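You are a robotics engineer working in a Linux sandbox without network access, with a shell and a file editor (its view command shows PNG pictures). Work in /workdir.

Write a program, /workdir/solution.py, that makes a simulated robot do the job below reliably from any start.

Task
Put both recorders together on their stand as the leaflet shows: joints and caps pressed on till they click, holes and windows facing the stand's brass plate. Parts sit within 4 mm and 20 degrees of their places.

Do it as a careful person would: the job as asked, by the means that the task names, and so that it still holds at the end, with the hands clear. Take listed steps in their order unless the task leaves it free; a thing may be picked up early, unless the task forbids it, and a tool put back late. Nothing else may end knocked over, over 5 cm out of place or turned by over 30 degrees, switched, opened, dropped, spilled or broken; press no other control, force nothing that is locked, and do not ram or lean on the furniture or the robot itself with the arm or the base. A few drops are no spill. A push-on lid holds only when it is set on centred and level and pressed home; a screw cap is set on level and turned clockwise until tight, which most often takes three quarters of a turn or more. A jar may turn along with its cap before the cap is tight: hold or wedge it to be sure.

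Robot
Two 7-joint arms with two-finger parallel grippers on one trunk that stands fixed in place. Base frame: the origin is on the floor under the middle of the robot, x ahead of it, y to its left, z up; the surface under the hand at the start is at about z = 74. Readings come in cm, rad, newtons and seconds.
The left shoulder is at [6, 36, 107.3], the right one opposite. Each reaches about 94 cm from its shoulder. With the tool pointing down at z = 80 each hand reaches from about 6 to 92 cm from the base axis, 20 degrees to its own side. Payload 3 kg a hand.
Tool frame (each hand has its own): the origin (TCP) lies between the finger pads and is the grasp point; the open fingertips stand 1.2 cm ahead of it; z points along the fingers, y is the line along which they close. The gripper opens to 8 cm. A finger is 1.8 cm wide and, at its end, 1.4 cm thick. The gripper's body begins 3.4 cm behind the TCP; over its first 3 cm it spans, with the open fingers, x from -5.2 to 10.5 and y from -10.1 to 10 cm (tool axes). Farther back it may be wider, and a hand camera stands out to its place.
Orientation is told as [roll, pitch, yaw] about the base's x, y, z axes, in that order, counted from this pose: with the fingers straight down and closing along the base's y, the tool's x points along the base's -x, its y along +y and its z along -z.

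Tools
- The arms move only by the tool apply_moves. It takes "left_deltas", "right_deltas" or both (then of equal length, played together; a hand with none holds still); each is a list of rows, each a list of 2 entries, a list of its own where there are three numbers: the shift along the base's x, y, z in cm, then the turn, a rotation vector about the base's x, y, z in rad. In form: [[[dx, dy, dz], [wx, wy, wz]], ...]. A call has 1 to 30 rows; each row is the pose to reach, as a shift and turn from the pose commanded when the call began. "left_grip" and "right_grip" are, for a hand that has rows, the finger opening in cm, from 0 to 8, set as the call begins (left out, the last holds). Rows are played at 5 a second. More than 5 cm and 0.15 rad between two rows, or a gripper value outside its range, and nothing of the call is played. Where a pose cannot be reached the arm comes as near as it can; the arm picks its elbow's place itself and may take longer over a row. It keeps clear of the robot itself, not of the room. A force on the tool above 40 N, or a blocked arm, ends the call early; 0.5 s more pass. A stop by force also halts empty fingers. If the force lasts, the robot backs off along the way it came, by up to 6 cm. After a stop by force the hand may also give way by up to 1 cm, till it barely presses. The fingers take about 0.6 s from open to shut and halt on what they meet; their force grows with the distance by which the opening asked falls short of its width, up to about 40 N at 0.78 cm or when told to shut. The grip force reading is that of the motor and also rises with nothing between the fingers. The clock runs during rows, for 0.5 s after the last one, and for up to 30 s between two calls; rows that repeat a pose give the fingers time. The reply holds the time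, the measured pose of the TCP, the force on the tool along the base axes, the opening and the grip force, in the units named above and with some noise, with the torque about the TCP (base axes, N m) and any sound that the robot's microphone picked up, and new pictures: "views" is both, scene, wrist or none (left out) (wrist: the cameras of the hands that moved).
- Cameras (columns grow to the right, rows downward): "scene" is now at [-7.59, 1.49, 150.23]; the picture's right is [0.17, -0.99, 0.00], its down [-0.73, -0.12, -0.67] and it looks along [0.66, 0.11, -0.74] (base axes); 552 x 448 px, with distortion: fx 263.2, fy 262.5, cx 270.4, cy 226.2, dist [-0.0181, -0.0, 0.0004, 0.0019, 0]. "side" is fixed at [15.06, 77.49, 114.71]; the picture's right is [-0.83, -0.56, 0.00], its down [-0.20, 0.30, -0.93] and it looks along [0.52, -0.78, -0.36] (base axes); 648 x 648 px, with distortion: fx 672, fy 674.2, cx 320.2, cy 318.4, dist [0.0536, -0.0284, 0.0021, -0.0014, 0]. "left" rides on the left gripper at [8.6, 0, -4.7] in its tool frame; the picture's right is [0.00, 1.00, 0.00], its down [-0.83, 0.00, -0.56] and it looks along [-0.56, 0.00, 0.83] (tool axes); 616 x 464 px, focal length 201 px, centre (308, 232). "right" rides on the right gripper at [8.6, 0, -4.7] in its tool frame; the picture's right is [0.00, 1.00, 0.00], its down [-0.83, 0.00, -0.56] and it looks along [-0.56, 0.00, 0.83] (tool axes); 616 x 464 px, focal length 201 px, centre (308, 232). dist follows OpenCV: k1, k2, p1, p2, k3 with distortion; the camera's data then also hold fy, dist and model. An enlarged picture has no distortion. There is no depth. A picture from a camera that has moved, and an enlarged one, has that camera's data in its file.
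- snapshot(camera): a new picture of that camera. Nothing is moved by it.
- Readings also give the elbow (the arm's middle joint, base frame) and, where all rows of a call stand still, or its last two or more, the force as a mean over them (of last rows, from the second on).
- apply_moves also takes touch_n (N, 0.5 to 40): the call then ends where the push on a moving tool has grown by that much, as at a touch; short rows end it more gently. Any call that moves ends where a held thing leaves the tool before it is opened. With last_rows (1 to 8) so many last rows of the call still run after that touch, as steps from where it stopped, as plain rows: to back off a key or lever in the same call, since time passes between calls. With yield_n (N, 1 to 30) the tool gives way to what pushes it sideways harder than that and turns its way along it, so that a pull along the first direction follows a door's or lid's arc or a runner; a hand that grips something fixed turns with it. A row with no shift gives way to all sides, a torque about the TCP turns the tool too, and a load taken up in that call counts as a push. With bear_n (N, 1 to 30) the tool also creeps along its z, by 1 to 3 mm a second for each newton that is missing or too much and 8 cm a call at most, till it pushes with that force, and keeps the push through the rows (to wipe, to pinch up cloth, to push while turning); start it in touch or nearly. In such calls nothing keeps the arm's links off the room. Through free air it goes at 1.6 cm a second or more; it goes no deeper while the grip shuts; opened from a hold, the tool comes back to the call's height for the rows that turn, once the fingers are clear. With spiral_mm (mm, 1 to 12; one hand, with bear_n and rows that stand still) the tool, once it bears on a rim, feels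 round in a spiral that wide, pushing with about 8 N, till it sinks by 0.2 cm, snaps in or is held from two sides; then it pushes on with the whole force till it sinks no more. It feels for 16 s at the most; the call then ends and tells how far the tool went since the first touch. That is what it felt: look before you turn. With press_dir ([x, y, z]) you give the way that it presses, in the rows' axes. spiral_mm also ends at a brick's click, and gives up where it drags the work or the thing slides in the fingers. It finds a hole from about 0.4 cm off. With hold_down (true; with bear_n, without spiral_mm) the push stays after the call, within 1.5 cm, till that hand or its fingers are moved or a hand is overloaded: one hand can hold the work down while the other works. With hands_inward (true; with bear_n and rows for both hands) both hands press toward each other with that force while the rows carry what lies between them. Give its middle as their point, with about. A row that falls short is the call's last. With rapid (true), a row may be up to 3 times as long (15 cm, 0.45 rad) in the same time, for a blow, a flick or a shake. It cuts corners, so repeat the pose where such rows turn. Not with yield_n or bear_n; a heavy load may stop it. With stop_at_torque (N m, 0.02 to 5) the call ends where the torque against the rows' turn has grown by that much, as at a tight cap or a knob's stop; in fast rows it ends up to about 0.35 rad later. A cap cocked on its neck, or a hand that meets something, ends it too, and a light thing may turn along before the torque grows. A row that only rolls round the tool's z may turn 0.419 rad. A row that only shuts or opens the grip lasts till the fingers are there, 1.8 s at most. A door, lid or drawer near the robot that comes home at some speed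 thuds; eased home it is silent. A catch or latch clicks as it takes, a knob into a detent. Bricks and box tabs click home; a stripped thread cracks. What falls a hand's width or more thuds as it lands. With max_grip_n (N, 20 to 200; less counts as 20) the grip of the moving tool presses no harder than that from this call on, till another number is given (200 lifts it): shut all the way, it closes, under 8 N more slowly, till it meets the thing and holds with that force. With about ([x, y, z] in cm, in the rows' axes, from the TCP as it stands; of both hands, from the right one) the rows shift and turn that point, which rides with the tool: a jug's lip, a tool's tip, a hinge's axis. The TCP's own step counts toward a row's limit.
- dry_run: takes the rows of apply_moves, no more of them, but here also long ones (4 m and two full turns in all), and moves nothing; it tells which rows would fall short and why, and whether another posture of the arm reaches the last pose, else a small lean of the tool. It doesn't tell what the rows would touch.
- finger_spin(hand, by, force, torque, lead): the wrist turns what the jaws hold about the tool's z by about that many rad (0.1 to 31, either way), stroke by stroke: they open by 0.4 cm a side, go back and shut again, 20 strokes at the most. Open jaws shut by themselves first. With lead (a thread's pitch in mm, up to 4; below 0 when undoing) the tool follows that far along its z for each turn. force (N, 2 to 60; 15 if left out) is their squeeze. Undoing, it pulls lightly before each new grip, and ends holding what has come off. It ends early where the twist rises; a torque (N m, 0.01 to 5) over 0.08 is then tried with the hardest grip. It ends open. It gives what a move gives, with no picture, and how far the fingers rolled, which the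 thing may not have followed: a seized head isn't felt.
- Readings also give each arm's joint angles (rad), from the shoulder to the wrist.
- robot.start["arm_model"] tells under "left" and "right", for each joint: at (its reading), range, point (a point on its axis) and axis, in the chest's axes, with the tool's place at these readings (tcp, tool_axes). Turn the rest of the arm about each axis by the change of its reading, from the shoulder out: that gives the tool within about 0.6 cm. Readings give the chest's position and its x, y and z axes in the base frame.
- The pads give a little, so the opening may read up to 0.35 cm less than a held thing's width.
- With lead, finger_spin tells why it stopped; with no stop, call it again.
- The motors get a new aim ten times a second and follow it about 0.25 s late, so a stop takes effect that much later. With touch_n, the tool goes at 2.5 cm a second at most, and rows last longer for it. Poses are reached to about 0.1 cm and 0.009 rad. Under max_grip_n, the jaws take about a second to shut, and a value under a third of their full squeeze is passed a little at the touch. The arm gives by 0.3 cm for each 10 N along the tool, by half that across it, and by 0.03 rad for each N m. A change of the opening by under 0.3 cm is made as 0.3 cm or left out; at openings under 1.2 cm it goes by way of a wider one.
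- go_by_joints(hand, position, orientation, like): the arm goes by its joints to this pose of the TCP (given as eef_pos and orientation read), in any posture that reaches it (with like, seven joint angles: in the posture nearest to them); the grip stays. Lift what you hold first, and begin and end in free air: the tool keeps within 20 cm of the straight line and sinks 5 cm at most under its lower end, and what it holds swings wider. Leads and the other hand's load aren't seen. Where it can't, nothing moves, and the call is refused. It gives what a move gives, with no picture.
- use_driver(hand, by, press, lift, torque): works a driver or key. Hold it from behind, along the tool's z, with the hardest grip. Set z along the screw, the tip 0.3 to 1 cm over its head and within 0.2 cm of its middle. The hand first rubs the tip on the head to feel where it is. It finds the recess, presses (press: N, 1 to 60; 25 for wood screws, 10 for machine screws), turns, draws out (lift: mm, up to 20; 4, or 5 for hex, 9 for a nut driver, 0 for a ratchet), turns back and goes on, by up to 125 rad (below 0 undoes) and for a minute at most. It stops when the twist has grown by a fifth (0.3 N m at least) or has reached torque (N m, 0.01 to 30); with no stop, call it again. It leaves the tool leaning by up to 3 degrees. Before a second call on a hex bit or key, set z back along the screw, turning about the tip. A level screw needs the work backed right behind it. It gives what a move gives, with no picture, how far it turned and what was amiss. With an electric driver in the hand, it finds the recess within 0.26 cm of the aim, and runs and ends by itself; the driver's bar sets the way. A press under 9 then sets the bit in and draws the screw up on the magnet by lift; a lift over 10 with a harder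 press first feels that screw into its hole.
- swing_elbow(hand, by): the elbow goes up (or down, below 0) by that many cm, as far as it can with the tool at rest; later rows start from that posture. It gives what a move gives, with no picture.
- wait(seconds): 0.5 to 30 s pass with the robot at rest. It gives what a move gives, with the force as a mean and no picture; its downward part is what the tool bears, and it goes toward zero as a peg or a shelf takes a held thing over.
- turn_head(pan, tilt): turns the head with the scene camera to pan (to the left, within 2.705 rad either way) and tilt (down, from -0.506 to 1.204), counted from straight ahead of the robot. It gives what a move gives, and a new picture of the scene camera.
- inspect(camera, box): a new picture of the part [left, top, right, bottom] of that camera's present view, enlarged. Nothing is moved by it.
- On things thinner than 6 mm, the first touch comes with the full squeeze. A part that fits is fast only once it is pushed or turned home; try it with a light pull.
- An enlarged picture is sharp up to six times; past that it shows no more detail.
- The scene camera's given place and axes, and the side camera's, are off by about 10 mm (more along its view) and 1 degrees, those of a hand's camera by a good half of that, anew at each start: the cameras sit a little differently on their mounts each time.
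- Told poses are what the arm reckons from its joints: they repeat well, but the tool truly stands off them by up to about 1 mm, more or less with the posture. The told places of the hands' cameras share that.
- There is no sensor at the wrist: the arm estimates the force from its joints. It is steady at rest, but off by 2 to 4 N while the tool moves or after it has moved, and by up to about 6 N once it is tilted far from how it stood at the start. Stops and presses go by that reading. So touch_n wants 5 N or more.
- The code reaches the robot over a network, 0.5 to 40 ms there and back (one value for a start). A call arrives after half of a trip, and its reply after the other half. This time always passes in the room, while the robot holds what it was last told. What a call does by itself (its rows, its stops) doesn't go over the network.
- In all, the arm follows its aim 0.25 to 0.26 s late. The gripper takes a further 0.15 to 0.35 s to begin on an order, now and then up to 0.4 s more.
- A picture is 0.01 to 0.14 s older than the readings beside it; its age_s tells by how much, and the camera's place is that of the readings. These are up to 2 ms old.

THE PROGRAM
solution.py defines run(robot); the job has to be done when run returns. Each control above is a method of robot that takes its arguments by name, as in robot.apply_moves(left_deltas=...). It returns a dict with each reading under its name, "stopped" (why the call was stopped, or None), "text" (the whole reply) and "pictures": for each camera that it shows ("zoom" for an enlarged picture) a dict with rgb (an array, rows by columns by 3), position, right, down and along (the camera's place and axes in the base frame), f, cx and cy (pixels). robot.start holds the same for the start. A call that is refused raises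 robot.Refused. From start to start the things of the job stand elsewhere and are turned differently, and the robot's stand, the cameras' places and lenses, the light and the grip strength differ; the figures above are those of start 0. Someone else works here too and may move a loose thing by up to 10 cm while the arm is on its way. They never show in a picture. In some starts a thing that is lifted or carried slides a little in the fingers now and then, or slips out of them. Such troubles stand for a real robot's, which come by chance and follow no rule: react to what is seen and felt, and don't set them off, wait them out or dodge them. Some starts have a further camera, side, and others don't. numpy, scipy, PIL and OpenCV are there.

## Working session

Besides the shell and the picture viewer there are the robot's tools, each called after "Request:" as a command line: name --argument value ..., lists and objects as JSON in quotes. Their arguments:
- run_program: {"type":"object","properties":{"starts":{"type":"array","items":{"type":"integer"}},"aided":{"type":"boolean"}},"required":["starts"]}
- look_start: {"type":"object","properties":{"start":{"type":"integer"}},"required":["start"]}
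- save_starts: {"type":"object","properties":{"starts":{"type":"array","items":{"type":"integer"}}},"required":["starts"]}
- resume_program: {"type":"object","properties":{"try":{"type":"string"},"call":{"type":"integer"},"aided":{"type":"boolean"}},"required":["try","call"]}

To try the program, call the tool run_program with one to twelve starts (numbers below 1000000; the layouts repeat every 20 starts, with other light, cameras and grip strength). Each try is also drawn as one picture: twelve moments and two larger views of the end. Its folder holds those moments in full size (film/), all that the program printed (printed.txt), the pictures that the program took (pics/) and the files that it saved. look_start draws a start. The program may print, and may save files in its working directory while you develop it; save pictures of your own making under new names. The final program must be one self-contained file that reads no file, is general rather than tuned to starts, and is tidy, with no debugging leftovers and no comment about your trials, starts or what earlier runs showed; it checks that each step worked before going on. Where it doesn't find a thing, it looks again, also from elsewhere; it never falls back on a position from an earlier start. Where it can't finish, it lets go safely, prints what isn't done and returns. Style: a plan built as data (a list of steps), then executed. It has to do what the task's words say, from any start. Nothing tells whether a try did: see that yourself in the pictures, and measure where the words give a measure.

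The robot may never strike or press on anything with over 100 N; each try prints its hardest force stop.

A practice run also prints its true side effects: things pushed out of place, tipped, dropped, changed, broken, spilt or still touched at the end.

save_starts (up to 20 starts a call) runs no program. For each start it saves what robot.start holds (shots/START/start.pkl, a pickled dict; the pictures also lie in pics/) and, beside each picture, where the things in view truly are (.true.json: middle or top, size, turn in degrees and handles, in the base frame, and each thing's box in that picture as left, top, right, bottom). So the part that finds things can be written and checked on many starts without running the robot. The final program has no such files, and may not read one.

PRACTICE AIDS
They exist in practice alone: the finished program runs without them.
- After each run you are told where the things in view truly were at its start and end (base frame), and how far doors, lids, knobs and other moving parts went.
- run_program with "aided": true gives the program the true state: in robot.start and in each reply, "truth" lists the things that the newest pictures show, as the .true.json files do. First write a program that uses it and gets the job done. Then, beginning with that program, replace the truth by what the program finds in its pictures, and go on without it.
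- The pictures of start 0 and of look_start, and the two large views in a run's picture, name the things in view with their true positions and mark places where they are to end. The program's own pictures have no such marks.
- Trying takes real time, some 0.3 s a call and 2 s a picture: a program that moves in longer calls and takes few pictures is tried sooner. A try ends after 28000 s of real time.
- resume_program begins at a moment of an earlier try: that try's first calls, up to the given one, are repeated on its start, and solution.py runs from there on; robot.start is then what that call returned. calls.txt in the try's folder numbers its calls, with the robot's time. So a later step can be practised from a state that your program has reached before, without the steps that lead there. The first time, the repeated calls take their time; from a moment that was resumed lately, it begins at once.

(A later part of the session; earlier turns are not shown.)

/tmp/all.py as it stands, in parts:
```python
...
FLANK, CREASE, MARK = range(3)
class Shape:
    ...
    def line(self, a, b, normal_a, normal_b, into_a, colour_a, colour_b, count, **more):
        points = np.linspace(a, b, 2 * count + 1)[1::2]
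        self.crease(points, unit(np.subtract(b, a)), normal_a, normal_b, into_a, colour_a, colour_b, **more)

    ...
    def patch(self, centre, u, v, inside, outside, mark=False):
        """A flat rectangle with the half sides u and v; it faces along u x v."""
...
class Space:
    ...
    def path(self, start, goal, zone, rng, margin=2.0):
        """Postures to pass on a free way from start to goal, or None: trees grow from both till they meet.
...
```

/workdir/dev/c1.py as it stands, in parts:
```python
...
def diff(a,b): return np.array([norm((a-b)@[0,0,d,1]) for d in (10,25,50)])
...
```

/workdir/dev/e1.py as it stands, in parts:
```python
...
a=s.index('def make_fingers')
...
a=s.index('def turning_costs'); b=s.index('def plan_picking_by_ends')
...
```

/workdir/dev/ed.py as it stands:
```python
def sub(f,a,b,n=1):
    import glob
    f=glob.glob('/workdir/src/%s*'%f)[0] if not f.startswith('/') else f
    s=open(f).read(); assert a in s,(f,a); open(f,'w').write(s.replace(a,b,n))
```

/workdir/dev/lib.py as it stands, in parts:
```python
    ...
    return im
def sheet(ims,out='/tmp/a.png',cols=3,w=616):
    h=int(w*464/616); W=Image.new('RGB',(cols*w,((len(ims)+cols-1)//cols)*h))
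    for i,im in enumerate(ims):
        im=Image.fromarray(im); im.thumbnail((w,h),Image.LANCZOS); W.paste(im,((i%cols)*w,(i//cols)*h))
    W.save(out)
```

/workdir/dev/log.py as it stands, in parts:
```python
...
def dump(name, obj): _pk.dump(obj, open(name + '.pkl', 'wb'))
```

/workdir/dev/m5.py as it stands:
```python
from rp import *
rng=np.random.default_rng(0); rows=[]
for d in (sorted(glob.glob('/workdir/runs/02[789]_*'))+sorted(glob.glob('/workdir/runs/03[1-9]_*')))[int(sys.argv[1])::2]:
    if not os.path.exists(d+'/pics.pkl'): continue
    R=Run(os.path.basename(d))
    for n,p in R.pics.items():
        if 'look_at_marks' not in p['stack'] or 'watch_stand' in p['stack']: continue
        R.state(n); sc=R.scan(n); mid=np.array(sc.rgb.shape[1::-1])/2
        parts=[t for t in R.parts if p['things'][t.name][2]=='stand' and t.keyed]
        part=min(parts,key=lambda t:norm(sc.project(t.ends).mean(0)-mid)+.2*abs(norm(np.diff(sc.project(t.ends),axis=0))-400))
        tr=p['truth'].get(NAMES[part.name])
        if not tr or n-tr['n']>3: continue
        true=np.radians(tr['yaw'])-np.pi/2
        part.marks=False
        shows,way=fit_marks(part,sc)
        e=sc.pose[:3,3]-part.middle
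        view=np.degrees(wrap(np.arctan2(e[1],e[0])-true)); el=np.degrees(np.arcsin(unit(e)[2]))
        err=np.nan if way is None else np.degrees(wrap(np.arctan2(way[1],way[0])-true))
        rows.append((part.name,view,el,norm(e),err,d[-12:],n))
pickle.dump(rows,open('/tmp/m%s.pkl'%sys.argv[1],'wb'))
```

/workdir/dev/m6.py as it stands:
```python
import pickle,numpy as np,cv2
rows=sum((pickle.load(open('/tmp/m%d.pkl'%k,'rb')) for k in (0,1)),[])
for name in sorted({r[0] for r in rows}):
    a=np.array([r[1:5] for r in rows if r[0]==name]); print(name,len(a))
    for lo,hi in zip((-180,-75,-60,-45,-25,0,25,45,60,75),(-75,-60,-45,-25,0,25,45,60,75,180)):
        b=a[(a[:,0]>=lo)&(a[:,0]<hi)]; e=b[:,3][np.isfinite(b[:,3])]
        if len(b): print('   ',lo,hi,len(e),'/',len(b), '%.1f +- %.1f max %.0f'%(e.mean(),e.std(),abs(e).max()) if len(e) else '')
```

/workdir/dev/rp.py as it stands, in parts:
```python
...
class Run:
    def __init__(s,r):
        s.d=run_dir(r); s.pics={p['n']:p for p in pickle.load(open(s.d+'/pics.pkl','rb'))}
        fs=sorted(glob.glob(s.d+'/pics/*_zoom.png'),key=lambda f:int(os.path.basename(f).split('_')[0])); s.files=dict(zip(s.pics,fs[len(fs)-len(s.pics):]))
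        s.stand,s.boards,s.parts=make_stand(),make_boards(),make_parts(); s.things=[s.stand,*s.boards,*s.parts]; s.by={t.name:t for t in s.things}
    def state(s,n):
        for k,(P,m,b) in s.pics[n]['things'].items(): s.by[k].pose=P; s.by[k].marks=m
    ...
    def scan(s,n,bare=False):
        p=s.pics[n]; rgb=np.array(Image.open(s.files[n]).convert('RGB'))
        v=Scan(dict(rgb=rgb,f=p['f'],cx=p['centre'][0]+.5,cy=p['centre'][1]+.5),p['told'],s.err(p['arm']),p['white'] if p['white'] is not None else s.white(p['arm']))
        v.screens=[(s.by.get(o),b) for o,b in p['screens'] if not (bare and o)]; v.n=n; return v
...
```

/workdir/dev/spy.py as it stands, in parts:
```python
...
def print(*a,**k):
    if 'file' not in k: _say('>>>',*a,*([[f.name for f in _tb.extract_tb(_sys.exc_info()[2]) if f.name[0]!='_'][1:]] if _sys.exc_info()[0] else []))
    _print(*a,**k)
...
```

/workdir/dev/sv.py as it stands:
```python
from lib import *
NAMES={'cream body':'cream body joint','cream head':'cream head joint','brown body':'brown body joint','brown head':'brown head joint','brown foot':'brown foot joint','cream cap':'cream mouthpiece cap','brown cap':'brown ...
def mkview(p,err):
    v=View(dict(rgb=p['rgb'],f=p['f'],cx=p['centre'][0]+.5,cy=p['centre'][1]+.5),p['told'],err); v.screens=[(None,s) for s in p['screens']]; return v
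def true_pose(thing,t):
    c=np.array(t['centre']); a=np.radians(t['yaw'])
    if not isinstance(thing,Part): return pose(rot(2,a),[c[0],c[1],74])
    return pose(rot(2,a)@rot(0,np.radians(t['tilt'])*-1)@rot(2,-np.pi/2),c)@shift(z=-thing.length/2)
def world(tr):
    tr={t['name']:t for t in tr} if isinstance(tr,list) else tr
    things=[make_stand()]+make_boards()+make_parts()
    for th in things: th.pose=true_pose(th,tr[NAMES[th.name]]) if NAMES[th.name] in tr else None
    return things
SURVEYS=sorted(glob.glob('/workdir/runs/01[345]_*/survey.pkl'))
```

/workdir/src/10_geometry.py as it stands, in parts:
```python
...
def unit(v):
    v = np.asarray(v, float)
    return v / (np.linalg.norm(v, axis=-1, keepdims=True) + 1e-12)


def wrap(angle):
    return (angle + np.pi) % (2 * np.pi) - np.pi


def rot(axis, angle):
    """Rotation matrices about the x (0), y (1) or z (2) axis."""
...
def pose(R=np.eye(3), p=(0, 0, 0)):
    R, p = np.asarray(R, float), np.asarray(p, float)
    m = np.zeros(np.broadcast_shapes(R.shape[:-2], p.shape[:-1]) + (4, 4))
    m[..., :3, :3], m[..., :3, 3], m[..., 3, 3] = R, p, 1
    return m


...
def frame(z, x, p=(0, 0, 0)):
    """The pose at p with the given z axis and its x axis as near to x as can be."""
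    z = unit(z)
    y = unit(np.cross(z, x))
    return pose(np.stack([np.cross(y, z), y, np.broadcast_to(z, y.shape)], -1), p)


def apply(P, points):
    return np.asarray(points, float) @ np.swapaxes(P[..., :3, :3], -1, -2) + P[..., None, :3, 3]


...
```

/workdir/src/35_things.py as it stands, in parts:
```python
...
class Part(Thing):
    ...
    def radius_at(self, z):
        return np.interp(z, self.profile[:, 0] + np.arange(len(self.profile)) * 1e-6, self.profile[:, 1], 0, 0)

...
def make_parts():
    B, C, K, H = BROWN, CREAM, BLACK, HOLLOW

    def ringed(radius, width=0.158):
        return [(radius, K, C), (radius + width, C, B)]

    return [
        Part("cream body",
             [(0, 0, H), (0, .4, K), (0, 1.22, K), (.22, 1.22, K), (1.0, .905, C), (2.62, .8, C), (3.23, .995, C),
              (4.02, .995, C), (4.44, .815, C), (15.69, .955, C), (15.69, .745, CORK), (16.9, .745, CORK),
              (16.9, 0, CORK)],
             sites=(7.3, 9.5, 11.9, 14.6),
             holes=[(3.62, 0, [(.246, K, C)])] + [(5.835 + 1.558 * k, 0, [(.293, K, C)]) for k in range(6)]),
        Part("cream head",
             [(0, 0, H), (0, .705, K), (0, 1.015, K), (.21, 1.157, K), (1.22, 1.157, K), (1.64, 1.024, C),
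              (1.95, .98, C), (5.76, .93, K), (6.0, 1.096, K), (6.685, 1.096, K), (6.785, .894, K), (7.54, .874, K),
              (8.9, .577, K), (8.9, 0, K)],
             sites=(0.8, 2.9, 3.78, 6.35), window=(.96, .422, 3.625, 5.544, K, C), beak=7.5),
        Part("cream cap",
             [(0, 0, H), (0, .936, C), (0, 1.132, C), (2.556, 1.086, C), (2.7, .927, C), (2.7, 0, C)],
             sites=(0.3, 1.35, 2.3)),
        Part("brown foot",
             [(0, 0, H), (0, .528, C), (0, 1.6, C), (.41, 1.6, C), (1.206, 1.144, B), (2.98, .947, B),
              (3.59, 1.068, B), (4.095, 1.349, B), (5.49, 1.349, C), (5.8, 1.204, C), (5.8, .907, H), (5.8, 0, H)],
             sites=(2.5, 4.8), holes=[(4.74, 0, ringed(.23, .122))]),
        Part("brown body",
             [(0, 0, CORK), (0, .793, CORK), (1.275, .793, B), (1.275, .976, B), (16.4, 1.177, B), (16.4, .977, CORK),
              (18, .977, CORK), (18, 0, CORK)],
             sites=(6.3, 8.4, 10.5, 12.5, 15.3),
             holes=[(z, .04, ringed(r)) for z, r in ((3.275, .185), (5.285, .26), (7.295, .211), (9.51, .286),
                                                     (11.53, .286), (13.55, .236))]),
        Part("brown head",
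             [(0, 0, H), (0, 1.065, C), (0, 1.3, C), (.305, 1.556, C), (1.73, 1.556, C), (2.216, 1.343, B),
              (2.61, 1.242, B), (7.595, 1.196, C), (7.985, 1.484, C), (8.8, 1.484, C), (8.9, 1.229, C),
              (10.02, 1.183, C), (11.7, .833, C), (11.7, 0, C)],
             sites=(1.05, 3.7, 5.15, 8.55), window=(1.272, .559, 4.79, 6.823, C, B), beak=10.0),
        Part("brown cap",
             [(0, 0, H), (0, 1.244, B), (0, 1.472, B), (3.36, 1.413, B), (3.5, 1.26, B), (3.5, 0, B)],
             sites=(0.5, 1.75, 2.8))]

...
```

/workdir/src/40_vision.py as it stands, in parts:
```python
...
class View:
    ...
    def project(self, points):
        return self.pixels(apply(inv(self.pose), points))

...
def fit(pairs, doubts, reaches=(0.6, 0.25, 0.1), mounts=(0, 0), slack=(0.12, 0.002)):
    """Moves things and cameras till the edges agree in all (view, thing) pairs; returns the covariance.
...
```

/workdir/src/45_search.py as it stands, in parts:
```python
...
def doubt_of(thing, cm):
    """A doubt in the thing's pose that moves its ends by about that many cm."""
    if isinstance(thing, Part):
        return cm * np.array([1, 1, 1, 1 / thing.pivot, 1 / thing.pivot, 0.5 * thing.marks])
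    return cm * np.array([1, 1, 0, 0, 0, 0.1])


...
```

```bash
cd /workdir/dev; cat > m7.py <<'EOF'
from rp import *
cases=[]
for d in (sorted(glob.glob('/workdir/runs/02[789]_*'))+sorted(glob.glob('/workdir/runs/03[1-9]_*'))):
    if not os.path.exists(d+'/pics.pkl'): continue
    R=Run(os.path.basename(d))
    for n,p in R.pics.items():
        if 'look_at_marks' not in p['stack'] or 'watch_stand' in p['stack']: continue
        R.state(n); sc=R.scan(n); mid=np.array(sc.rgb.shape[1::-1])/2
        parts=[t for t in R.parts if p['things'][t.name][2]=='stand' and t.keyed]
        part=min(parts,key=lambda t:norm(sc.project(t.ends).mean(0)-mid)+.2*abs(norm(np.diff(sc.project(t.ends),axis=0))-400))
        tr=p['truth'].get(NAMES[part.name])
        if not tr or n-tr['n']>3: continue
        true=np.radians(tr['yaw'])-np.pi/2
        e=sc.pose[:3,3]-part.middle
        view=np.degrees(wrap(np.arctan2(e[1],e[0])-true))
        if 38<abs(view)<85: cases.append((os.path.basename(d),n,part.name,true,view,np.degrees(np.arcsin(unit(e)[2]))))
pickle.dump(cases,open('/tmp/graze.pkl','wb'))
ims=[]
for name in ('cream body','cream head','brown foot','brown body','brown head'):
    cs=sorted([c for c in cases if c[2]==name and abs(c[4])<70],key=lambda c:-abs(c[4]))[:2]
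    for d,n,_,true,view,el in cs:
        R=Run(d); R.state(n); sc=R.scan(n); part=R.by[name]
        part.marks=False; fit([(sc,part)],{part:doubt_of(part,.15)},(.4,.2,.1))
        part.pose=frame(part.pose[:3,2],rot(2,true)[:,0],part.pose[:3,3]); part.marks=True
        m=part.shape.creases[part.shape.creases[:,18]>0][:,:3]; m=m[:32] if 'head' not in name else m
        uv=sc.project(apply(part.pose,m)); c=uv.mean(0); h=max(np.ptp(uv,axis=0).max()*.8,40); k=280/(2*h)
        M=np.array([[k,0,140-k*c[0]],[0,k,140-k*c[1]]]); im=cv2.warpAffine((255*(sc.rgb/255)**.7).astype(np.uint8),M,(280,280),flags=cv2.INTER_CUBIC)
        for p in uv@M[:,:2].T+M[:,2]: cv2.circle(im,tuple(np.rint(p).astype(int)),1,(0,255,0),-1)
        cv2.putText(im,'%s %.0f el%.0f'%(name,view,el),(4,14),0,.45,(255,0,0)); ims.append(im)
while len(ims)<10: ims.append(ims[0]*0)
Image.fromarray(np.vstack([np.hstack(ims[0::2]),np.hstack(ims[1::2])])).save('/tmp/a.png'); print(len(cases))
EOF
python m7.py
```

```text
63
```

View /tmp/a.png

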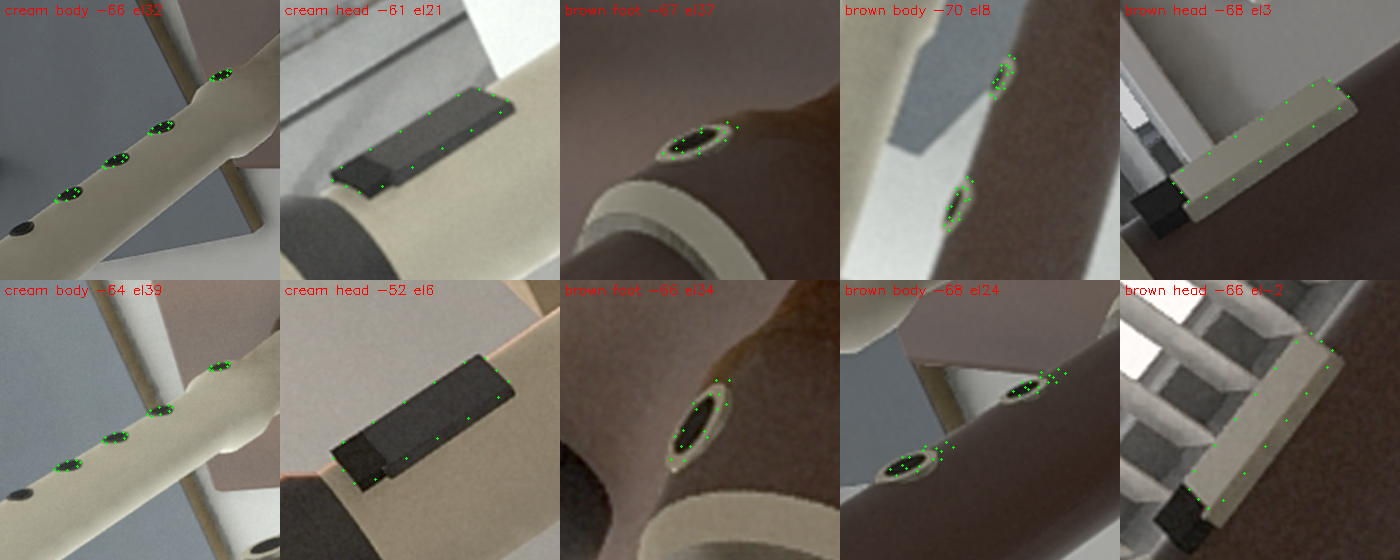

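```bash
cd /workdir/dev; cp -r ../src src_030; cat > /tmp/e.py <<'EOF'
from ed import sub
sub('20','''    def patch(self, centre, u, v, inside, outside, mark=False):
        """A flat rectangle with the half sides u and v; it faces along u x v."""
        centre, u, v = (np.array(w, float) for w in (centre, u, v))
        normal = unit(np.cross(u, v))
        for a, b in ((u, v), (-u, v), (v, u), (-v, u)):
            self.line(centre + a - b, centre + a + b, normal, normal, -unit(a), inside, outside,
                      int(norm(b) / 0.2) + 1, mark=mark)
''','''    def patch(self, centre, u, v, inside, outside, mark=False, wall=0.0):
        """A flat rectangle with the half sides u and v; it faces along u x v. Its edges along v may top a wall."""
        centre, u, v = (np.array(w, float) for w in (centre, u, v))
        normal = unit(np.cross(u, v))
        for a, b, height in ((u, v, wall), (-u, v, wall), (v, u, 0), (-v, u, 0)):
            edges = [(centre + a, normal, normal, outside)]
            if height:
                edges = [(centre + a, normal, unit(a), inside),
                         (centre + a - height * normal, unit(unit(a) + MARK_FACING * normal), normal, outside)]
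            for middle, *normals, beyond in edges:
                self.line(middle - b, middle + b, *normals, -unit(a), inside, beyond, int(norm(b) / 0.2) + 1, mark=mark)
''')
sub('20','''FLANK, CREASE, MARK = range(3)
''','''FLANK, CREASE, MARK = range(3)
MARK_FACING = 0.3   # holes and windows show where the cosine of the angle to the eye is above this
''')
sub('20','np.where(c[:, 18] > 0, 0.4, 0.12)','np.where(c[:, 18] > 0, MARK_FACING, 0.12)')
sub('35','''            shape.patch((height, 0, (low + high) / 2), Y * half_width, Z * (high - low) / 2, inside, outside, mark=True)
''','''            wall = height - np.sqrt(self.radius_at((low + high) / 2) ** 2 - half_width ** 2)
            shape.patch((height, 0, (low + high) / 2), Y * half_width, Z * (high - low) / 2, inside, outside, True, wall)
''')
sub('80','np.linspace(-0.9, 0.9, 9)','np.linspace(-1.2, 1.2, 13)')
EOF
PYTHONPATH=. python /tmp/e.py; (python m5.py 0 & python m5.py 1; wait); python m6.py
```

```text
brown body 101
    -180 -75 2 / 2 -1.2 +- 0.8 max 2
    -75 -60 7 / 7 -22.4 +- 54.8 max 157
    -45 -25 7 / 7 0.3 +- 0.8 max 1
    -25 0 35 / 35 -0.0 +- 0.6 max 1
    0 25 36 / 36 -0.5 +- 0.5 max 3
    25 45 8 / 8 -1.4 +- 0.8 max 3
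    45 60 1 / 1 -2.1 +- 0.0 max 2
    60 75 2 / 2 75.8 +- 66.9 max 143
    75 180 2 / 3 95.9 +- 76.6 max 172
brown foot 218
    -180 -75 0 / 7 
    -75 -60 8 / 10 -1.4 +- 2.5 max 4
    -60 -45 5 / 5 1.8 +- 1.4 max 4
    -45 -25 19 / 20 0.8 +- 0.4 max 2
    -25 0 53 / 53 -0.1 +- 0.5 max 1
    0 25 80 / 80 -0.6 +- 0.5 max 2
    25 45 26 / 26 -1.5 +- 0.5 max 2
    45 60 2 / 4 -1.9 +- 0.7 max 3
    60 75 2 / 3 5.3 +- 0.2 max 6
    75 180 1 / 10 26.5 +- 0.0 max 26
brown head 34
    -180 -75 0 / 1 
    -75 -60 3 / 3 0.9 +- 0.5 max 2
    -25 0 15 / 15 -0.3 +- 0.6 max 1
    0 25 13 / 13 -0.6 +- 0.5 max 1
    45 60 1 / 1 -11.7 +- 0.0 max 12
    75 180 0 / 1 
cream body 87
    -75 -60 2 / 2 -4.0 +- 0.7 max 5
    -60 -45 5 / 5 -3.2 +- 0.6 max 4
    -45 -25 5 / 5 -2.2 +- 0.6 max 3
    -25 0 36 / 36 -0.4 +- 0.4 max 1
    0 25 38 / 38 -0.2 +- 0.5 max 1
    75 180 0 / 1 
cream head 33
    -75 -60 1 / 1 1.2 +- 0.0 max 1
    -60 -45 1 / 1 11.7 +- 0.0 max 12
    -45 -25 2 / 2 -1.0 +- 0.2 max 1
    -25 0 9 / 9 -0.4 +- 0.7 max 2
    0 25 20 / 20 0.2 +- 0.6 max 2
```

```bash
cd /workdir; cp dev/src_030/* src/; cat src/[0-9]*.py > solution.py; cmp solution.py dev/final_030.py && echo same
```

```text
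same
```

Request:
run_program --starts '[404,405,406,407,408,409,410,411,432,433,434,435]'

```text
start 404: the program ran to its end; ended at 870 s after 633 calls; force stops 0; side effects: none; picture: runs/032_start404/film.png
truly, at the start (base frame, cm): recorder stand middle [63.2, 0.8, 76.9], turned 122.0 degrees; cream body joint middle [68.1, -30.0, 76.4], turned -96.0 degrees; brown foot joint middle [60.7, 12.7, 76.9], turned -60.0 degrees; cream head joint middle [73.2, -19.5, 76.4], turned -96.0 degrees; cream mouthpiece cap middle [63.5, -16.0, 75.7], turned 76.0 degrees; brown body joint middle [68.2, 30.0, 76.6], turned -90.0 degrees; brown head joint middle [72.9, 21.0, 76.7], turned -90.0 degrees; brown mouthpiece cap middle [54.7, -25.3, 75.7], turned -82.0 degrees; sopranino parts board middle [68.7, -24.1, 75.2], turned -96.0 degrees; descant parts board middle [68.5, 25.5, 75.3], turned -90.0 degrees
truly, at the end (base frame, cm): recorder stand middle [63.2, 0.8, 76.9], turned 122.0 degrees; cream body joint middle [59.9, 4.6, 85.0], turned 123.0 degrees; brown foot joint middle [65.2, -3.8, 79.5], turned 123.0 degrees; cream head joint middle [59.9, 4.6, 96.6], turned 123.0 degrees; cream mouthpiece cap middle [59.9, 4.6, 100.2], turned -166.0 degrees; brown body joint middle [65.2, -3.8, 90.1], turned 124.0 degrees; brown head joint middle [65.2, -3.8, 103.3], turned 117.0 degrees; brown mouthpiece cap middle [65.2, -3.7, 108.0], turned 95.0 degrees; closet door middle [37.7, -71.6, 105.6], slid to 88.0 (shut 0.0, open 88.0)
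truly, parts that move: closet door slides from 0 (shut) to 880 (open) mm: 880 at the start, 880 to 880 on the way, 880 at the end
Done: lay ready (cream cap).
Done: lay ready (brown foot).
Done: lay ready (brown cap).
Done: put on (cream body).
Done: face plate (cream body).
Done: put on (cream head).
Done: put on (cream cap).
Done: put on (brown foot).
Done: face plate (brown foot).
Done: put on (brown body).
Done: face plate (brown body).
Done: put on (brown head).
Done: put on (brown cap).
Done: face plate (cream body).
Done: face plate (brown body).

start 405: the program ran to its end; ended at 739 s after 544 calls; force stops 0; side effects: none; picture: runs/032_start405/film.png
truly, at the start (base frame, cm): recorder stand middle [65.1, 0.9, 76.9], turned -14.0 degrees; cream body joint middle [75.1, -31.8, 76.4], turned -99.0 degrees; brown foot joint middle [82.0, 34.0, 77.5], turned 73.0 degrees; cream head joint middle [80.8, -21.7, 76.4], turned -99.0 degrees; cream mouthpiece cap middle [82.5, -27.2, 75.7], turned 177.0 degrees; brown body joint middle [75.6, 31.8, 76.6], turned -115.0 degrees; brown head joint middle [76.0, 21.7, 76.7], turned -115.0 degrees; brown mouthpiece cap middle [76.5, -26.6, 76.0], turned -171.0 degrees; sopranino parts board middle [76.1, -26.0, 75.2], turned -99.0 degrees; descant parts board middle [73.9, 27.5, 75.3], turned -115.0 degrees
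truly, at the end (base frame, cm): recorder stand middle [65.1, 0.9, 76.9], turned -14.0 degrees; cream body joint middle [70.1, 0.5, 85.0], turned -15.0 degrees; brown foot joint middle [60.4, 2.9, 79.5], turned -14.0 degrees; cream head joint middle [70.1, 0.5, 96.7], turned -14.0 degrees; cream mouthpiece cap middle [70.1, 0.5, 100.3], turned 179.0 degrees; brown body joint middle [60.4, 2.9, 90.1], turned -15.0 degrees; brown head joint middle [60.4, 2.9, 103.2], turned -13.0 degrees; brown mouthpiece cap middle [60.4, 2.9, 107.9], turned -168.0 degrees; closet door middle [42.7, -71.6, 105.6], slid to 88.0 (shut 0.0, open 88.0)
truly, parts that move: closet door slides from 0 (shut) to 880 (open) mm: 880 at the start, 880 to 880 on the way, 880 at the end
Done: lay ready (cream cap).
Done: lay ready (brown foot).
Done: lay ready (brown cap).
Done: put on (cream body).
Done: face plate (cream body).
Done: put on (cream head).
Done: put on (cream cap).
Done: put on (brown foot).
Done: face plate (brown foot).
Done: put on (brown body).
Done: face plate (brown body).
Done: put on (brown head).
Done: put on (brown cap).
Done: face plate (cream body).
Done: face plate (brown body).

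start 406: the program ran to its end; ended at 697 s after 515 calls; force stops 0; side effects: none; picture: runs/032_start406/film.png
truly, at the start (base frame, cm): recorder stand middle [56.3, -7.1, 76.9], turned -23.0 degrees; cream body joint middle [60.2, -41.8, 76.4], turned -85.0 degrees; brown foot joint middle [47.6, 2.8, 75.4], turned 159.0 degrees; cream head joint middle [63.2, -30.5, 76.4], turned -85.0 degrees; cream mouthpiece cap middle [60.3, -21.2, 75.1], turned 83.0 degrees; brown body joint middle [58.2, 20.0, 76.6], turned -90.0 degrees; brown head joint middle [62.9, 11.0, 76.7], turned -90.0 degrees; brown mouthpiece cap middle [50.6, -33.9, 76.0], turned -24.0 degrees; sopranino parts board middle [59.7, -35.8, 75.2], turned -85.0 degrees; descant parts board middle [58.5, 15.5, 75.3], turned -90.0 degrees
truly, at the end (base frame, cm): recorder stand middle [56.3, -7.0, 76.9], turned -24.0 degrees; cream body joint middle [61.2, -8.3, 85.0], turned -23.0 degrees; brown foot joint middle [52.1, -4.3, 79.5], turned -23.0 degrees; cream head joint middle [61.2, -8.3, 96.6], turned -23.0 degrees; cream mouthpiece cap middle [61.2, -8.3, 100.2], turned 72.0 degrees; brown body joint middle [52.1, -4.2, 90.1], turned -22.0 degrees; brown head joint middle [52.0, -4.2, 103.3], turned -23.0 degrees; brown mouthpiece cap middle [52.0, -4.2, 108.0], turned -160.0 degrees; sopranino parts board middle [59.7, -35.7, 75.2], turned -85.0 degrees
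truly, parts that move: closet door slides from 0 (shut) to 880 (open) mm: 880 at the start, 880 to 880 on the way, 880 at the end
Done: lay ready (cream cap).
Done: lay ready (brown foot).
Done: lay ready (brown cap).
Done: put on (cream body).
Done: face plate (cream body).
Done: put on (cream head).
Done: put on (cream cap).
Done: put on (brown foot).
Done: face plate (brown foot).
Done: put on (brown body).
Done: face plate (brown body).
Done: put on (brown head).
Done: put on (brown cap).
Done: face plate (cream body).
Done: face plate (brown body).

start 407: the program ran to its end; ended at 1093 s after 798 calls; force stops 0; side effects: rec cap is still touched; picture: runs/032_start407/film.png
truly, at the start (base frame, cm): recorder stand middle [58.2, 6.7, 76.9], turned 6.0 degrees; cream body joint middle [58.3, -21.8, 76.4], turned -98.0 degrees; brown foot joint middle [55.4, 25.4, 77.5], turned 120.0 degrees; cream head joint middle [63.9, -11.5, 76.4], turned -98.0 degrees; cream mouthpiece cap middle [40.0, -22.0, 75.1], turned 7.0 degrees; brown body joint middle [62.4, 36.9, 76.6], turned -98.0 degrees; brown head joint middle [65.7, 27.4, 76.7], turned -98.0 degrees; brown mouthpiece cap middle [66.9, -16.2, 76.0], turned 76.0 degrees; sopranino parts board middle [59.2, -15.9, 75.2], turned -98.0 degrees; descant parts board middle [62.0, 32.4, 75.3], turned -98.0 degrees; recorder leaflet middle [88.7, 2.1, 87.3], turned -87.0 degrees
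truly, at the end (base frame, cm): recorder stand middle [58.2, 6.7, 76.9], turned 6.0 degrees; cream body joint middle [63.0, 8.0, 85.0], turned 5.0 degrees; brown foot joint middle [53.1, 7.0, 79.5], turned 6.0 degrees; cream head joint middle [63.0, 8.0, 96.6], turned 6.0 degrees; cream mouthpiece cap middle [63.0, 8.0, 100.2], turned -24.0 degrees; brown body joint middle [53.1, 7.1, 90.1], turned 8.0 degrees; brown head joint middle [53.1, 7.1, 103.3], turned 3.0 degrees; brown mouthpiece cap middle [6.5, 25.7, 75.4], turned -65.0 degrees; closet door middle [27.7, -61.6, 105.6], slid to 88.0 (shut 0.0, open 88.0); descant parts board middle [62.0, 32.5, 75.3], turned -98.0 degrees
truly, parts that move: closet door slides from 0 (shut) to 880 (open) mm: 880 at the start, 880 to 880 on the way, 880 at the end
Done: lay ready (cream cap).
Done: lay ready (brown foot).
Done: lay ready (brown cap).
Done: put on (cream body).
Done: face plate (cream body).
Done: put on (cream head).
Done: put on (cream cap).
Done: put on (brown foot).
Done: face plate (brown foot).
Done: put on (brown body).
Done: face plate (brown body).
Done: put on (brown head).
brown cap: the brown cap is not where it was
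brown cap: the brown cap is not where it was
brown cap: the brown cap slipped out of the fingers
brown cap: the brown cap was not found
brown cap: the brown cap is not where it was
brown cap: the brown cap is not where it was
brown cap: go_by_joints was refused: it found no way there; nothing moved
brown cap: the brown cap is not where it was
Stopped: the brown cap could not be put on the brown head. Not done: put on (brown cap), face plate (cream body), face plate (brown body).

start 408: the program ran to its end; ended at 616 s after 466 calls; force stops 0; side effects: none; picture: runs/032_start408/film.png
truly, at the start (base frame, cm): recorder stand middle [66.9, 7.9, 76.9], turned -81.0 degrees; cream body joint middle [68.8, -25.6, 76.4], turned -86.0 degrees; brown foot joint middle [61.5, 22.0, 77.5], turned -17.0 degrees; cream head joint middle [72.1, -14.4, 76.4], turned -86.0 degrees; cream mouthpiece cap middle [65.1, -9.8, 75.5], turned 4.0 degrees; brown body joint middle [68.6, 34.2, 76.6], turned -90.0 degrees; brown head joint middle [73.2, 25.2, 76.7], turned -90.0 degrees; brown mouthpiece cap middle [57.6, -12.1, 76.0], turned 81.0 degrees; sopranino parts board middle [68.5, -19.6, 75.2], turned -86.0 degrees; descant parts board middle [68.9, 29.6, 75.3], turned -90.0 degrees; recorder leaflet middle [93.5, 4.3, 87.3], turned -96.0 degrees
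truly, at the end (base frame, cm): recorder stand middle [66.9, 7.9, 76.9], turned -81.0 degrees; cream body joint middle [68.5, 3.1, 85.0], turned -81.0 degrees; brown foot joint middle [66.9, 13.0, 79.5], turned -81.0 degrees; cream head joint middle [68.5, 3.1, 96.6], turned -81.0 degrees; cream mouthpiece cap middle [68.5, 3.1, 100.2], turned 154.0 degrees; brown body joint middle [66.9, 13.0, 90.1], turned -81.0 degrees; brown head joint middle [66.9, 13.0, 103.2], turned -80.0 degrees; brown mouthpiece cap middle [66.9, 13.0, 108.0], turned -19.0 degrees; closet door middle [37.7, -66.6, 105.6], slid to 88.0 (shut 0.0, open 88.0)
truly, parts that move: closet door slides from 0 (shut) to 880 (open) mm: 880 at the start, 880 to 880 on the way, 880 at the end
Done: lay ready (cream cap).
Done: lay ready (brown foot).
Done: lay ready (brown cap).
Done: put on (cream body).
Done: face plate (cream body).
Done: put on (cream head).
Done: put on (cream cap).
Done: put on (brown foot).
Done: face plate (brown foot).
Done: put on (brown body).
Done: face plate (brown body).
Done: put on (brown head).
Done: put on (brown cap).
Done: face plate (cream body).
Done: face plate (brown body).

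start 409: the program ran to its end; ended at 703 s after 520 calls; force stops 0; side effects: none; picture: runs/032_start409/film.png
truly, at the start (base frame, cm): recorder stand middle [59.5, -1.8, 76.9], turned -19.0 degrees; cream body joint middle [65.2, -30.8, 76.4], turned -97.0 degrees; brown foot joint middle [60.5, 18.3, 77.5], turned -113.0 degrees; cream head joint middle [70.5, -20.3, 76.4], turned -97.0 degrees; cream mouthpiece cap middle [53.4, -14.7, 75.1], turned 6.0 degrees; brown body joint middle [68.7, 30.2, 76.6], turned -87.0 degrees; brown head joint middle [73.9, 21.5, 76.7], turned -87.0 degrees; brown mouthpiece cap middle [73.1, -9.2, 75.4], turned -111.0 degrees; descant parts board middle [69.3, 25.7, 75.3], turned -87.0 degrees; sopranino parts board middle [66.0, -24.8, 75.2], turned -97.0 degrees; yellow paint bottle middle [96.8, 36.3, 81.8], turned -82.0 degrees; blue paint bottle middle [98.0, 28.1, 81.8], turned -68.0 degrees
truly, at the end (base frame, cm): recorder stand middle [59.5, -1.8, 76.9], turned -19.0 degrees; cream body joint middle [64.5, -2.6, 85.0], turned -18.0 degrees; brown foot joint middle [55.0, 0.5, 79.5], turned -19.0 degrees; cream head joint middle [64.5, -2.6, 96.6], turned -18.0 degrees; cream mouthpiece cap middle [64.5, -2.6, 100.2], turned 39.0 degrees; brown body joint middle [55.0, 0.5, 90.1], turned -20.0 degrees; brown head joint middle [55.0, 0.6, 103.2], turned -19.0 degrees; brown mouthpiece cap middle [55.0, 0.6, 107.9], turned -79.0 degrees; closet door middle [32.7, -71.6, 105.6], slid to 88.0 (shut 0.0, open 88.0)
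truly, parts that move: closet door slides from 0 (shut) to 880 (open) mm: 880 at the start, 880 to 880 on the way, 880 at the end
Done: lay ready (cream cap).
Done: lay ready (brown foot).
Done: lay ready (brown cap).
Done: put on (cream body).
Done: face plate (cream body).
Done: put on (cream head).
Done: put on (cream cap).
brown foot: the brown foot slipped out of the fingers
Done: put on (brown foot).
Done: face plate (brown foot).
Done: put on (brown body).
Done: face plate (brown body).
Done: put on (brown head).
Done: put on (brown cap).
Done: face plate (cream body).
Done: face plate (brown body).

start 410: the program ran to its end; ended at 664 s after 509 calls; force stops 0; side effects: none; picture: runs/032_start410/film.png
truly, at the start (base frame, cm): recorder stand middle [69.6, -5.0, 76.9], turned -128.0 degrees; cream body joint middle [74.4, -37.3, 76.4], turned -92.0 degrees; brown foot joint middle [72.9, 9.5, 75.4], turned 161.0 degrees; cream head joint middle [78.8, -26.5, 76.4], turned -92.0 degrees; cream mouthpiece cap middle [85.2, -21.3, 75.4], turned -154.0 degrees; brown body joint middle [75.7, 26.4, 76.6], turned -98.0 degrees; brown head joint middle [79.0, 16.8, 76.7], turned -98.0 degrees; brown mouthpiece cap middle [83.8, -31.6, 76.0], turned 44.0 degrees; descant parts board middle [75.3, 21.8, 75.3], turned -98.0 degrees; sopranino parts board middle [74.7, -31.4, 75.2], turned -92.0 degrees
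truly, at the end (base frame, cm): recorder stand middle [69.6, -5.0, 76.9], turned -128.0 degrees; cream body joint middle [67.1, -9.4, 85.0], turned -128.0 degrees; brown foot joint middle [73.3, -1.6, 79.5], turned -128.0 degrees; cream head joint middle [67.1, -9.4, 96.6], turned -128.0 degrees; cream mouthpiece cap middle [67.1, -9.4, 100.2], turned 102.0 degrees; brown body joint middle [73.4, -1.7, 90.1], turned -128.0 degrees; brown head joint middle [73.4, -1.7, 103.3], turned -128.0 degrees; brown mouthpiece cap middle [73.4, -1.7, 108.0], turned -172.0 degrees; closet door middle [42.7, -76.6, 105.6], slid to 88.0 (shut 0.0, open 88.0)
truly, parts that move: closet door slides from 0 (shut) to 880 (open) mm: 880 at the start, 880 to 880 on the way, 880 at the end
Done: lay ready (cream cap).
Done: lay ready (brown foot).
Done: lay ready (brown cap).
Done: put on (cream body).
Done: face plate (cream body).
Done: put on (cream head).
Done: put on (cream cap).
Done: put on (brown foot).
Done: face plate (brown foot).
Done: put on (brown body).
Done: face plate (brown body).
Done: put on (brown head).
Done: put on (brown cap).
Done: face plate (cream body).
Done: face plate (brown body).

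start 411: the program ran to its end; ended at 665 s after 506 calls; force stops 0; side effects: none; picture: runs/032_start411/film.png
truly, at the start (base frame, cm): recorder stand middle [70.4, -3.0, 76.9], turned -40.0 degrees; cream body joint middle [68.5, -36.7, 76.4], turned -97.0 degrees; brown foot joint middle [76.1, 6.8, 75.4], turned -177.0 degrees; cream head joint middle [73.7, -26.2, 76.4], turned -97.0 degrees; cream mouthpiece cap middle [59.6, -23.4, 75.7], turned 99.0 degrees; brown body joint middle [68.9, 25.4, 76.6], turned -93.0 degrees; brown head joint middle [73.0, 16.1, 76.7], turned -93.0 degrees; brown mouthpiece cap middle [71.9, -31.6, 76.0], turned 87.0 degrees; descant parts board middle [68.9, 20.8, 75.3], turned -93.0 degrees; sopranino parts board middle [69.2, -30.8, 75.2], turned -97.0 degrees
truly, at the end (base frame, cm): recorder stand middle [70.5, -3.0, 76.9], turned -40.0 degrees; cream body joint middle [74.7, -5.6, 85.0], turned -41.0 degrees; brown foot joint middle [67.2, 0.8, 79.5], turned -41.0 degrees; cream head joint middle [74.8, -5.6, 96.6], turned -40.0 degrees; cream mouthpiece cap middle [74.8, -5.6, 100.2], turned -179.0 degrees; brown body joint middle [67.2, 0.8, 90.1], turned -38.0 degrees; brown head joint middle [67.1, 0.8, 103.3], turned -40.0 degrees; brown mouthpiece cap middle [67.1, 0.8, 108.0], turned 170.0 degrees; closet door middle [37.7, -76.6, 105.6], slid to 88.0 (shut 0.0, open 88.0)
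truly, parts that move: closet door slides from 0 (shut) to 880 (open) mm: 880 at the start, 880 to 880 on the way, 880 at the end
Done: lay ready (cream cap).
Done: lay ready (brown foot).
Done: lay ready (brown cap).
Done: put on (cream body).
Done: face plate (cream body).
Done: put on (cream head).
Done: put on (cream cap).
Done: put on (brown foot).
Done: face plate (brown foot).
Done: put on (brown body).
Done: face plate (brown body).
Done: put on (brown head).
Done: put on (brown cap).
Done: face plate (cream body).
Done: face plate (brown body).

start 432: the program ran to its end; ended at 725 s after 541 calls; force stops 0; side effects: none; picture: runs/032_start432/film.png
truly, at the start (base frame, cm): recorder stand middle [66.8, -11.9, 76.9], turned 19.0 degrees; cream body joint middle [74.3, -40.4, 76.4], turned -87.0 degrees; brown foot joint middle [67.2, 7.4, 77.5], turned -89.0 degrees; cream head joint middle [77.7, -29.2, 76.4], turned -87.0 degrees; cream mouthpiece cap middle [60.7, -28.0, 75.1], turned 8.0 degrees; brown body joint middle [76.4, 20.1, 76.6], turned -90.0 degrees; brown head joint middle [81.1, 11.1, 76.7], turned -90.0 degrees; brown mouthpiece cap middle [85.7, -29.9, 75.8], turned -70.0 degrees; descant parts board middle [76.7, 15.5, 75.3], turned -90.0 degrees; sopranino parts board middle [74.1, -34.5, 75.2], turned -87.0 degrees
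truly, at the end (base frame, cm): recorder stand middle [66.8, -11.9, 76.9], turned 19.0 degrees; cream body joint middle [71.2, -9.5, 85.0], turned 19.0 degrees; brown foot joint middle [61.8, -12.8, 79.5], turned 18.0 degrees; cream head joint middle [71.2, -9.5, 96.6], turned 20.0 degrees; cream mouthpiece cap middle [71.2, -9.5, 100.2], turned 154.0 degrees; brown body joint middle [61.8, -12.7, 90.1], turned 21.0 degrees; brown head joint middle [61.8, -12.6, 103.2], turned 19.0 degrees; brown mouthpiece cap middle [61.8, -12.6, 108.0], turned -180.0 degrees; closet door middle [42.7, -81.6, 105.6], slid to 88.0 (shut 0.0, open 88.0)
truly, parts that move: closet door slides from 0 (shut) to 880 (open) mm: 880 at the start, 880 to 880 on the way, 880 at the end
Done: lay ready (cream cap).
Done: lay ready (brown foot).
Done: lay ready (brown cap).
Done: put on (cream body).
Done: face plate (cream body).
Done: put on (cream head).
Done: put on (cream cap).
brown foot: the brown foot slipped out of the fingers
Done: put on (brown foot).
Done: face plate (brown foot).
Done: put on (brown body).
Done: face plate (brown body).
Done: put on (brown head).
Done: put on (brown cap).
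Done: face plate (cream body).
Done: face plate (brown body).

start 433: the program ran to its end; ended at 851 s after 614 calls; force stops 0; side effects: none; picture: runs/032_start433/film.png
truly, at the start (base frame, cm): recorder stand middle [71.4, 2.6, 76.9], turned 114.0 degrees; cream body joint middle [73.4, -26.5, 76.4], turned -90.0 degrees; brown foot joint middle [70.1, 25.7, 77.5], turned 108.0 degrees; cream head joint middle [77.4, -15.5, 76.4], turned -90.0 degrees; cream mouthpiece cap middle [81.6, -20.0, 75.7], turned -65.0 degrees; brown body joint middle [73.9, 31.5, 76.6], turned -82.0 degrees; brown head joint middle [79.6, 23.2, 76.7], turned -82.0 degrees; brown mouthpiece cap middle [63.3, -19.3, 76.0], turned 178.0 degrees; sopranino parts board middle [73.5, -20.5, 75.2], turned -90.0 degrees; descant parts board middle [74.7, 27.0, 75.3], turned -82.0 degrees
truly, at the end (base frame, cm): recorder stand middle [71.4, 2.6, 76.9], turned 114.0 degrees; cream body joint middle [68.6, 6.9, 85.0], turned 116.0 degrees; brown foot joint middle [72.7, -2.3, 79.5], turned 113.0 degrees; cream head joint middle [68.6, 6.9, 96.6], turned 115.0 degrees; cream mouthpiece cap middle [68.6, 6.9, 100.2], turned 153.0 degrees; brown body joint middle [72.7, -2.3, 90.1], turned 118.0 degrees; brown head joint middle [72.7, -2.3, 103.3], turned 115.0 degrees; brown mouthpiece cap middle [72.7, -2.3, 108.0], turned 177.0 degrees; closet door middle [42.7, -66.6, 105.6], slid to 88.0 (shut 0.0, open 88.0)
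truly, parts that move: closet door slides from 0 (shut) to 880 (open) mm: 880 at the start, 880 to 880 on the way, 880 at the end
Done: lay ready (cream cap).
Done: lay ready (brown foot).
Done: lay ready (brown cap).
Done: put on (cream body).
Done: face plate (cream body).
Done: put on (cream head).
Done: put on (cream cap).
brown foot: the brown foot slipped out of the fingers
Done: put on (brown foot).
Done: face plate (brown foot).
Done: put on (brown body).
Done: face plate (brown body).
Done: put on (brown head).
Done: put on (brown cap).
Done: face plate (cream body).
Done: face plate (brown body).

start 434: the program ran to its end; ended at 664 s after 499 calls; force stops 0; side effects: none; picture: runs/032_start434/film.png
truly, at the start (base frame, cm): recorder stand middle [58.5, 4.7, 76.9], turned -157.0 degrees; cream body joint middle [63.4, -21.8, 76.4], turned -88.0 degrees; brown foot joint middle [65.7, 16.5, 75.4], turned 155.0 degrees; cream head joint middle [66.9, -10.6, 76.4], turned -88.0 degrees; cream mouthpiece cap middle [62.7, -17.2, 75.7], turned -39.0 degrees; brown body joint middle [63.6, 36.1, 76.6], turned -101.0 degrees; brown head joint middle [66.5, 26.4, 76.7], turned -101.0 degrees; brown mouthpiece cap middle [51.3, -19.3, 75.8], turned -84.0 degrees; sopranino parts board middle [63.2, -15.8, 75.2], turned -88.0 degrees; descant parts board middle [63.1, 31.6, 75.3], turned -101.0 degrees; recorder leaflet middle [91.9, -5.9, 87.3], turned -96.0 degrees
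truly, at the end (base frame, cm): recorder stand middle [58.4, 4.8, 76.9], turned -157.0 degrees; cream body joint middle [54.1, 2.0, 85.0], turned -157.0 degrees; brown foot joint middle [63.3, 6.0, 79.5], turned -158.0 degrees; cream head joint middle [54.1, 2.0, 96.6], turned -157.0 degrees; cream mouthpiece cap middle [54.1, 2.0, 100.2], turned -150.0 degrees; brown body joint middle [63.3, 5.9, 90.1], turned -158.0 degrees; brown head joint middle [63.3, 6.0, 103.3], turned -158.0 degrees; brown mouthpiece cap middle [63.1, 6.0, 108.0], turned 48.0 degrees; closet door middle [32.7, -66.6, 105.6], slid to 88.0 (shut 0.0, open 88.0); descant parts board middle [63.1, 31.7, 75.3], turned -101.0 degrees
truly, parts that move: closet door slides from 0 (shut) to 880 (open) mm: 880 at the start, 880 to 880 on the way, 880 at the end
Done: lay ready (cream cap).
Done: lay ready (brown foot).
Done: lay ready (brown cap).
Done: put on (cream body).
Done: face plate (cream body).
Done: put on (cream head).
Done: put on (cream cap).
Done: put on (brown foot).
Done: face plate (brown foot).
Done: put on (brown body).
Done: face plate (brown body).
Done: put on (brown head).
Done: put on (brown cap).
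Done: face plate (cream body).
Done: face plate (brown body).

start 435: the program ran to its end; ended at 1060 s after 730 calls; force stops 0; side effects: none; picture: runs/032_start435/film.png
truly, at the start (base frame, cm): recorder stand middle [70.0, -7.2, 76.9], turned 92.0 degrees; cream body joint middle [68.8, -36.4, 76.4], turned -100.0 degrees; brown foot joint middle [70.6, 26.0, 77.5], turned -170.0 degrees; cream head joint middle [74.7, -26.3, 76.4], turned -100.0 degrees; cream mouthpiece cap middle [76.8, -30.4, 75.7], turned 171.0 degrees; brown body joint middle [69.0, 21.0, 76.6], turned -77.0 degrees; brown head joint middle [75.5, 13.2, 76.7], turned -77.0 degrees; brown mouthpiece cap middle [61.3, -21.6, 76.0], turned -161.0 degrees; sopranino parts board middle [69.9, -30.5, 75.2], turned -100.0 degrees; descant parts board middle [70.2, 16.6, 75.3], turned -77.0 degrees
truly, at the end (base frame, cm): recorder stand middle [70.0, -7.2, 76.9], turned 92.0 degrees; cream body joint middle [69.0, -2.2, 85.0], turned 98.0 degrees; brown foot joint middle [69.3, -12.2, 79.5], turned 89.0 degrees; cream head joint middle [69.0, -2.2, 96.6], turned 96.0 degrees; cream mouthpiece cap middle [69.0, -2.2, 100.2], turned 178.0 degrees; brown body joint middle [69.3, -12.2, 90.1], turned 94.0 degrees; brown head joint middle [69.3, -12.2, 103.2], turned 92.0 degrees; brown mouthpiece cap middle [69.3, -12.2, 107.9], turned -145.0 degrees; closet door middle [37.7, -76.6, 105.6], slid to 88.0 (shut 0.0, open 88.0)
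truly, parts that move: closet door slides from 0 (shut) to 880 (open) mm: 880 at the start, 880 to 880 on the way, 880 at the end
Done: lay ready (cream cap).
Done: lay ready (brown foot).
Done: lay ready (brown cap).
Done: put on (cream body).
Done: face plate (cream body).
Done: put on (cream head).
Done: put on (cream cap).
Done: put on (brown foot).
Done: face plate (brown foot).
Done: put on (brown body).
Done: face plate (brown body).
Done: put on (brown head).
brown cap: the brown cap is not where it was
brown cap: the brown cap is not where it was
Done: put on (brown cap).
Done: face plate (cream body).
Done: face plate (brown body).
```

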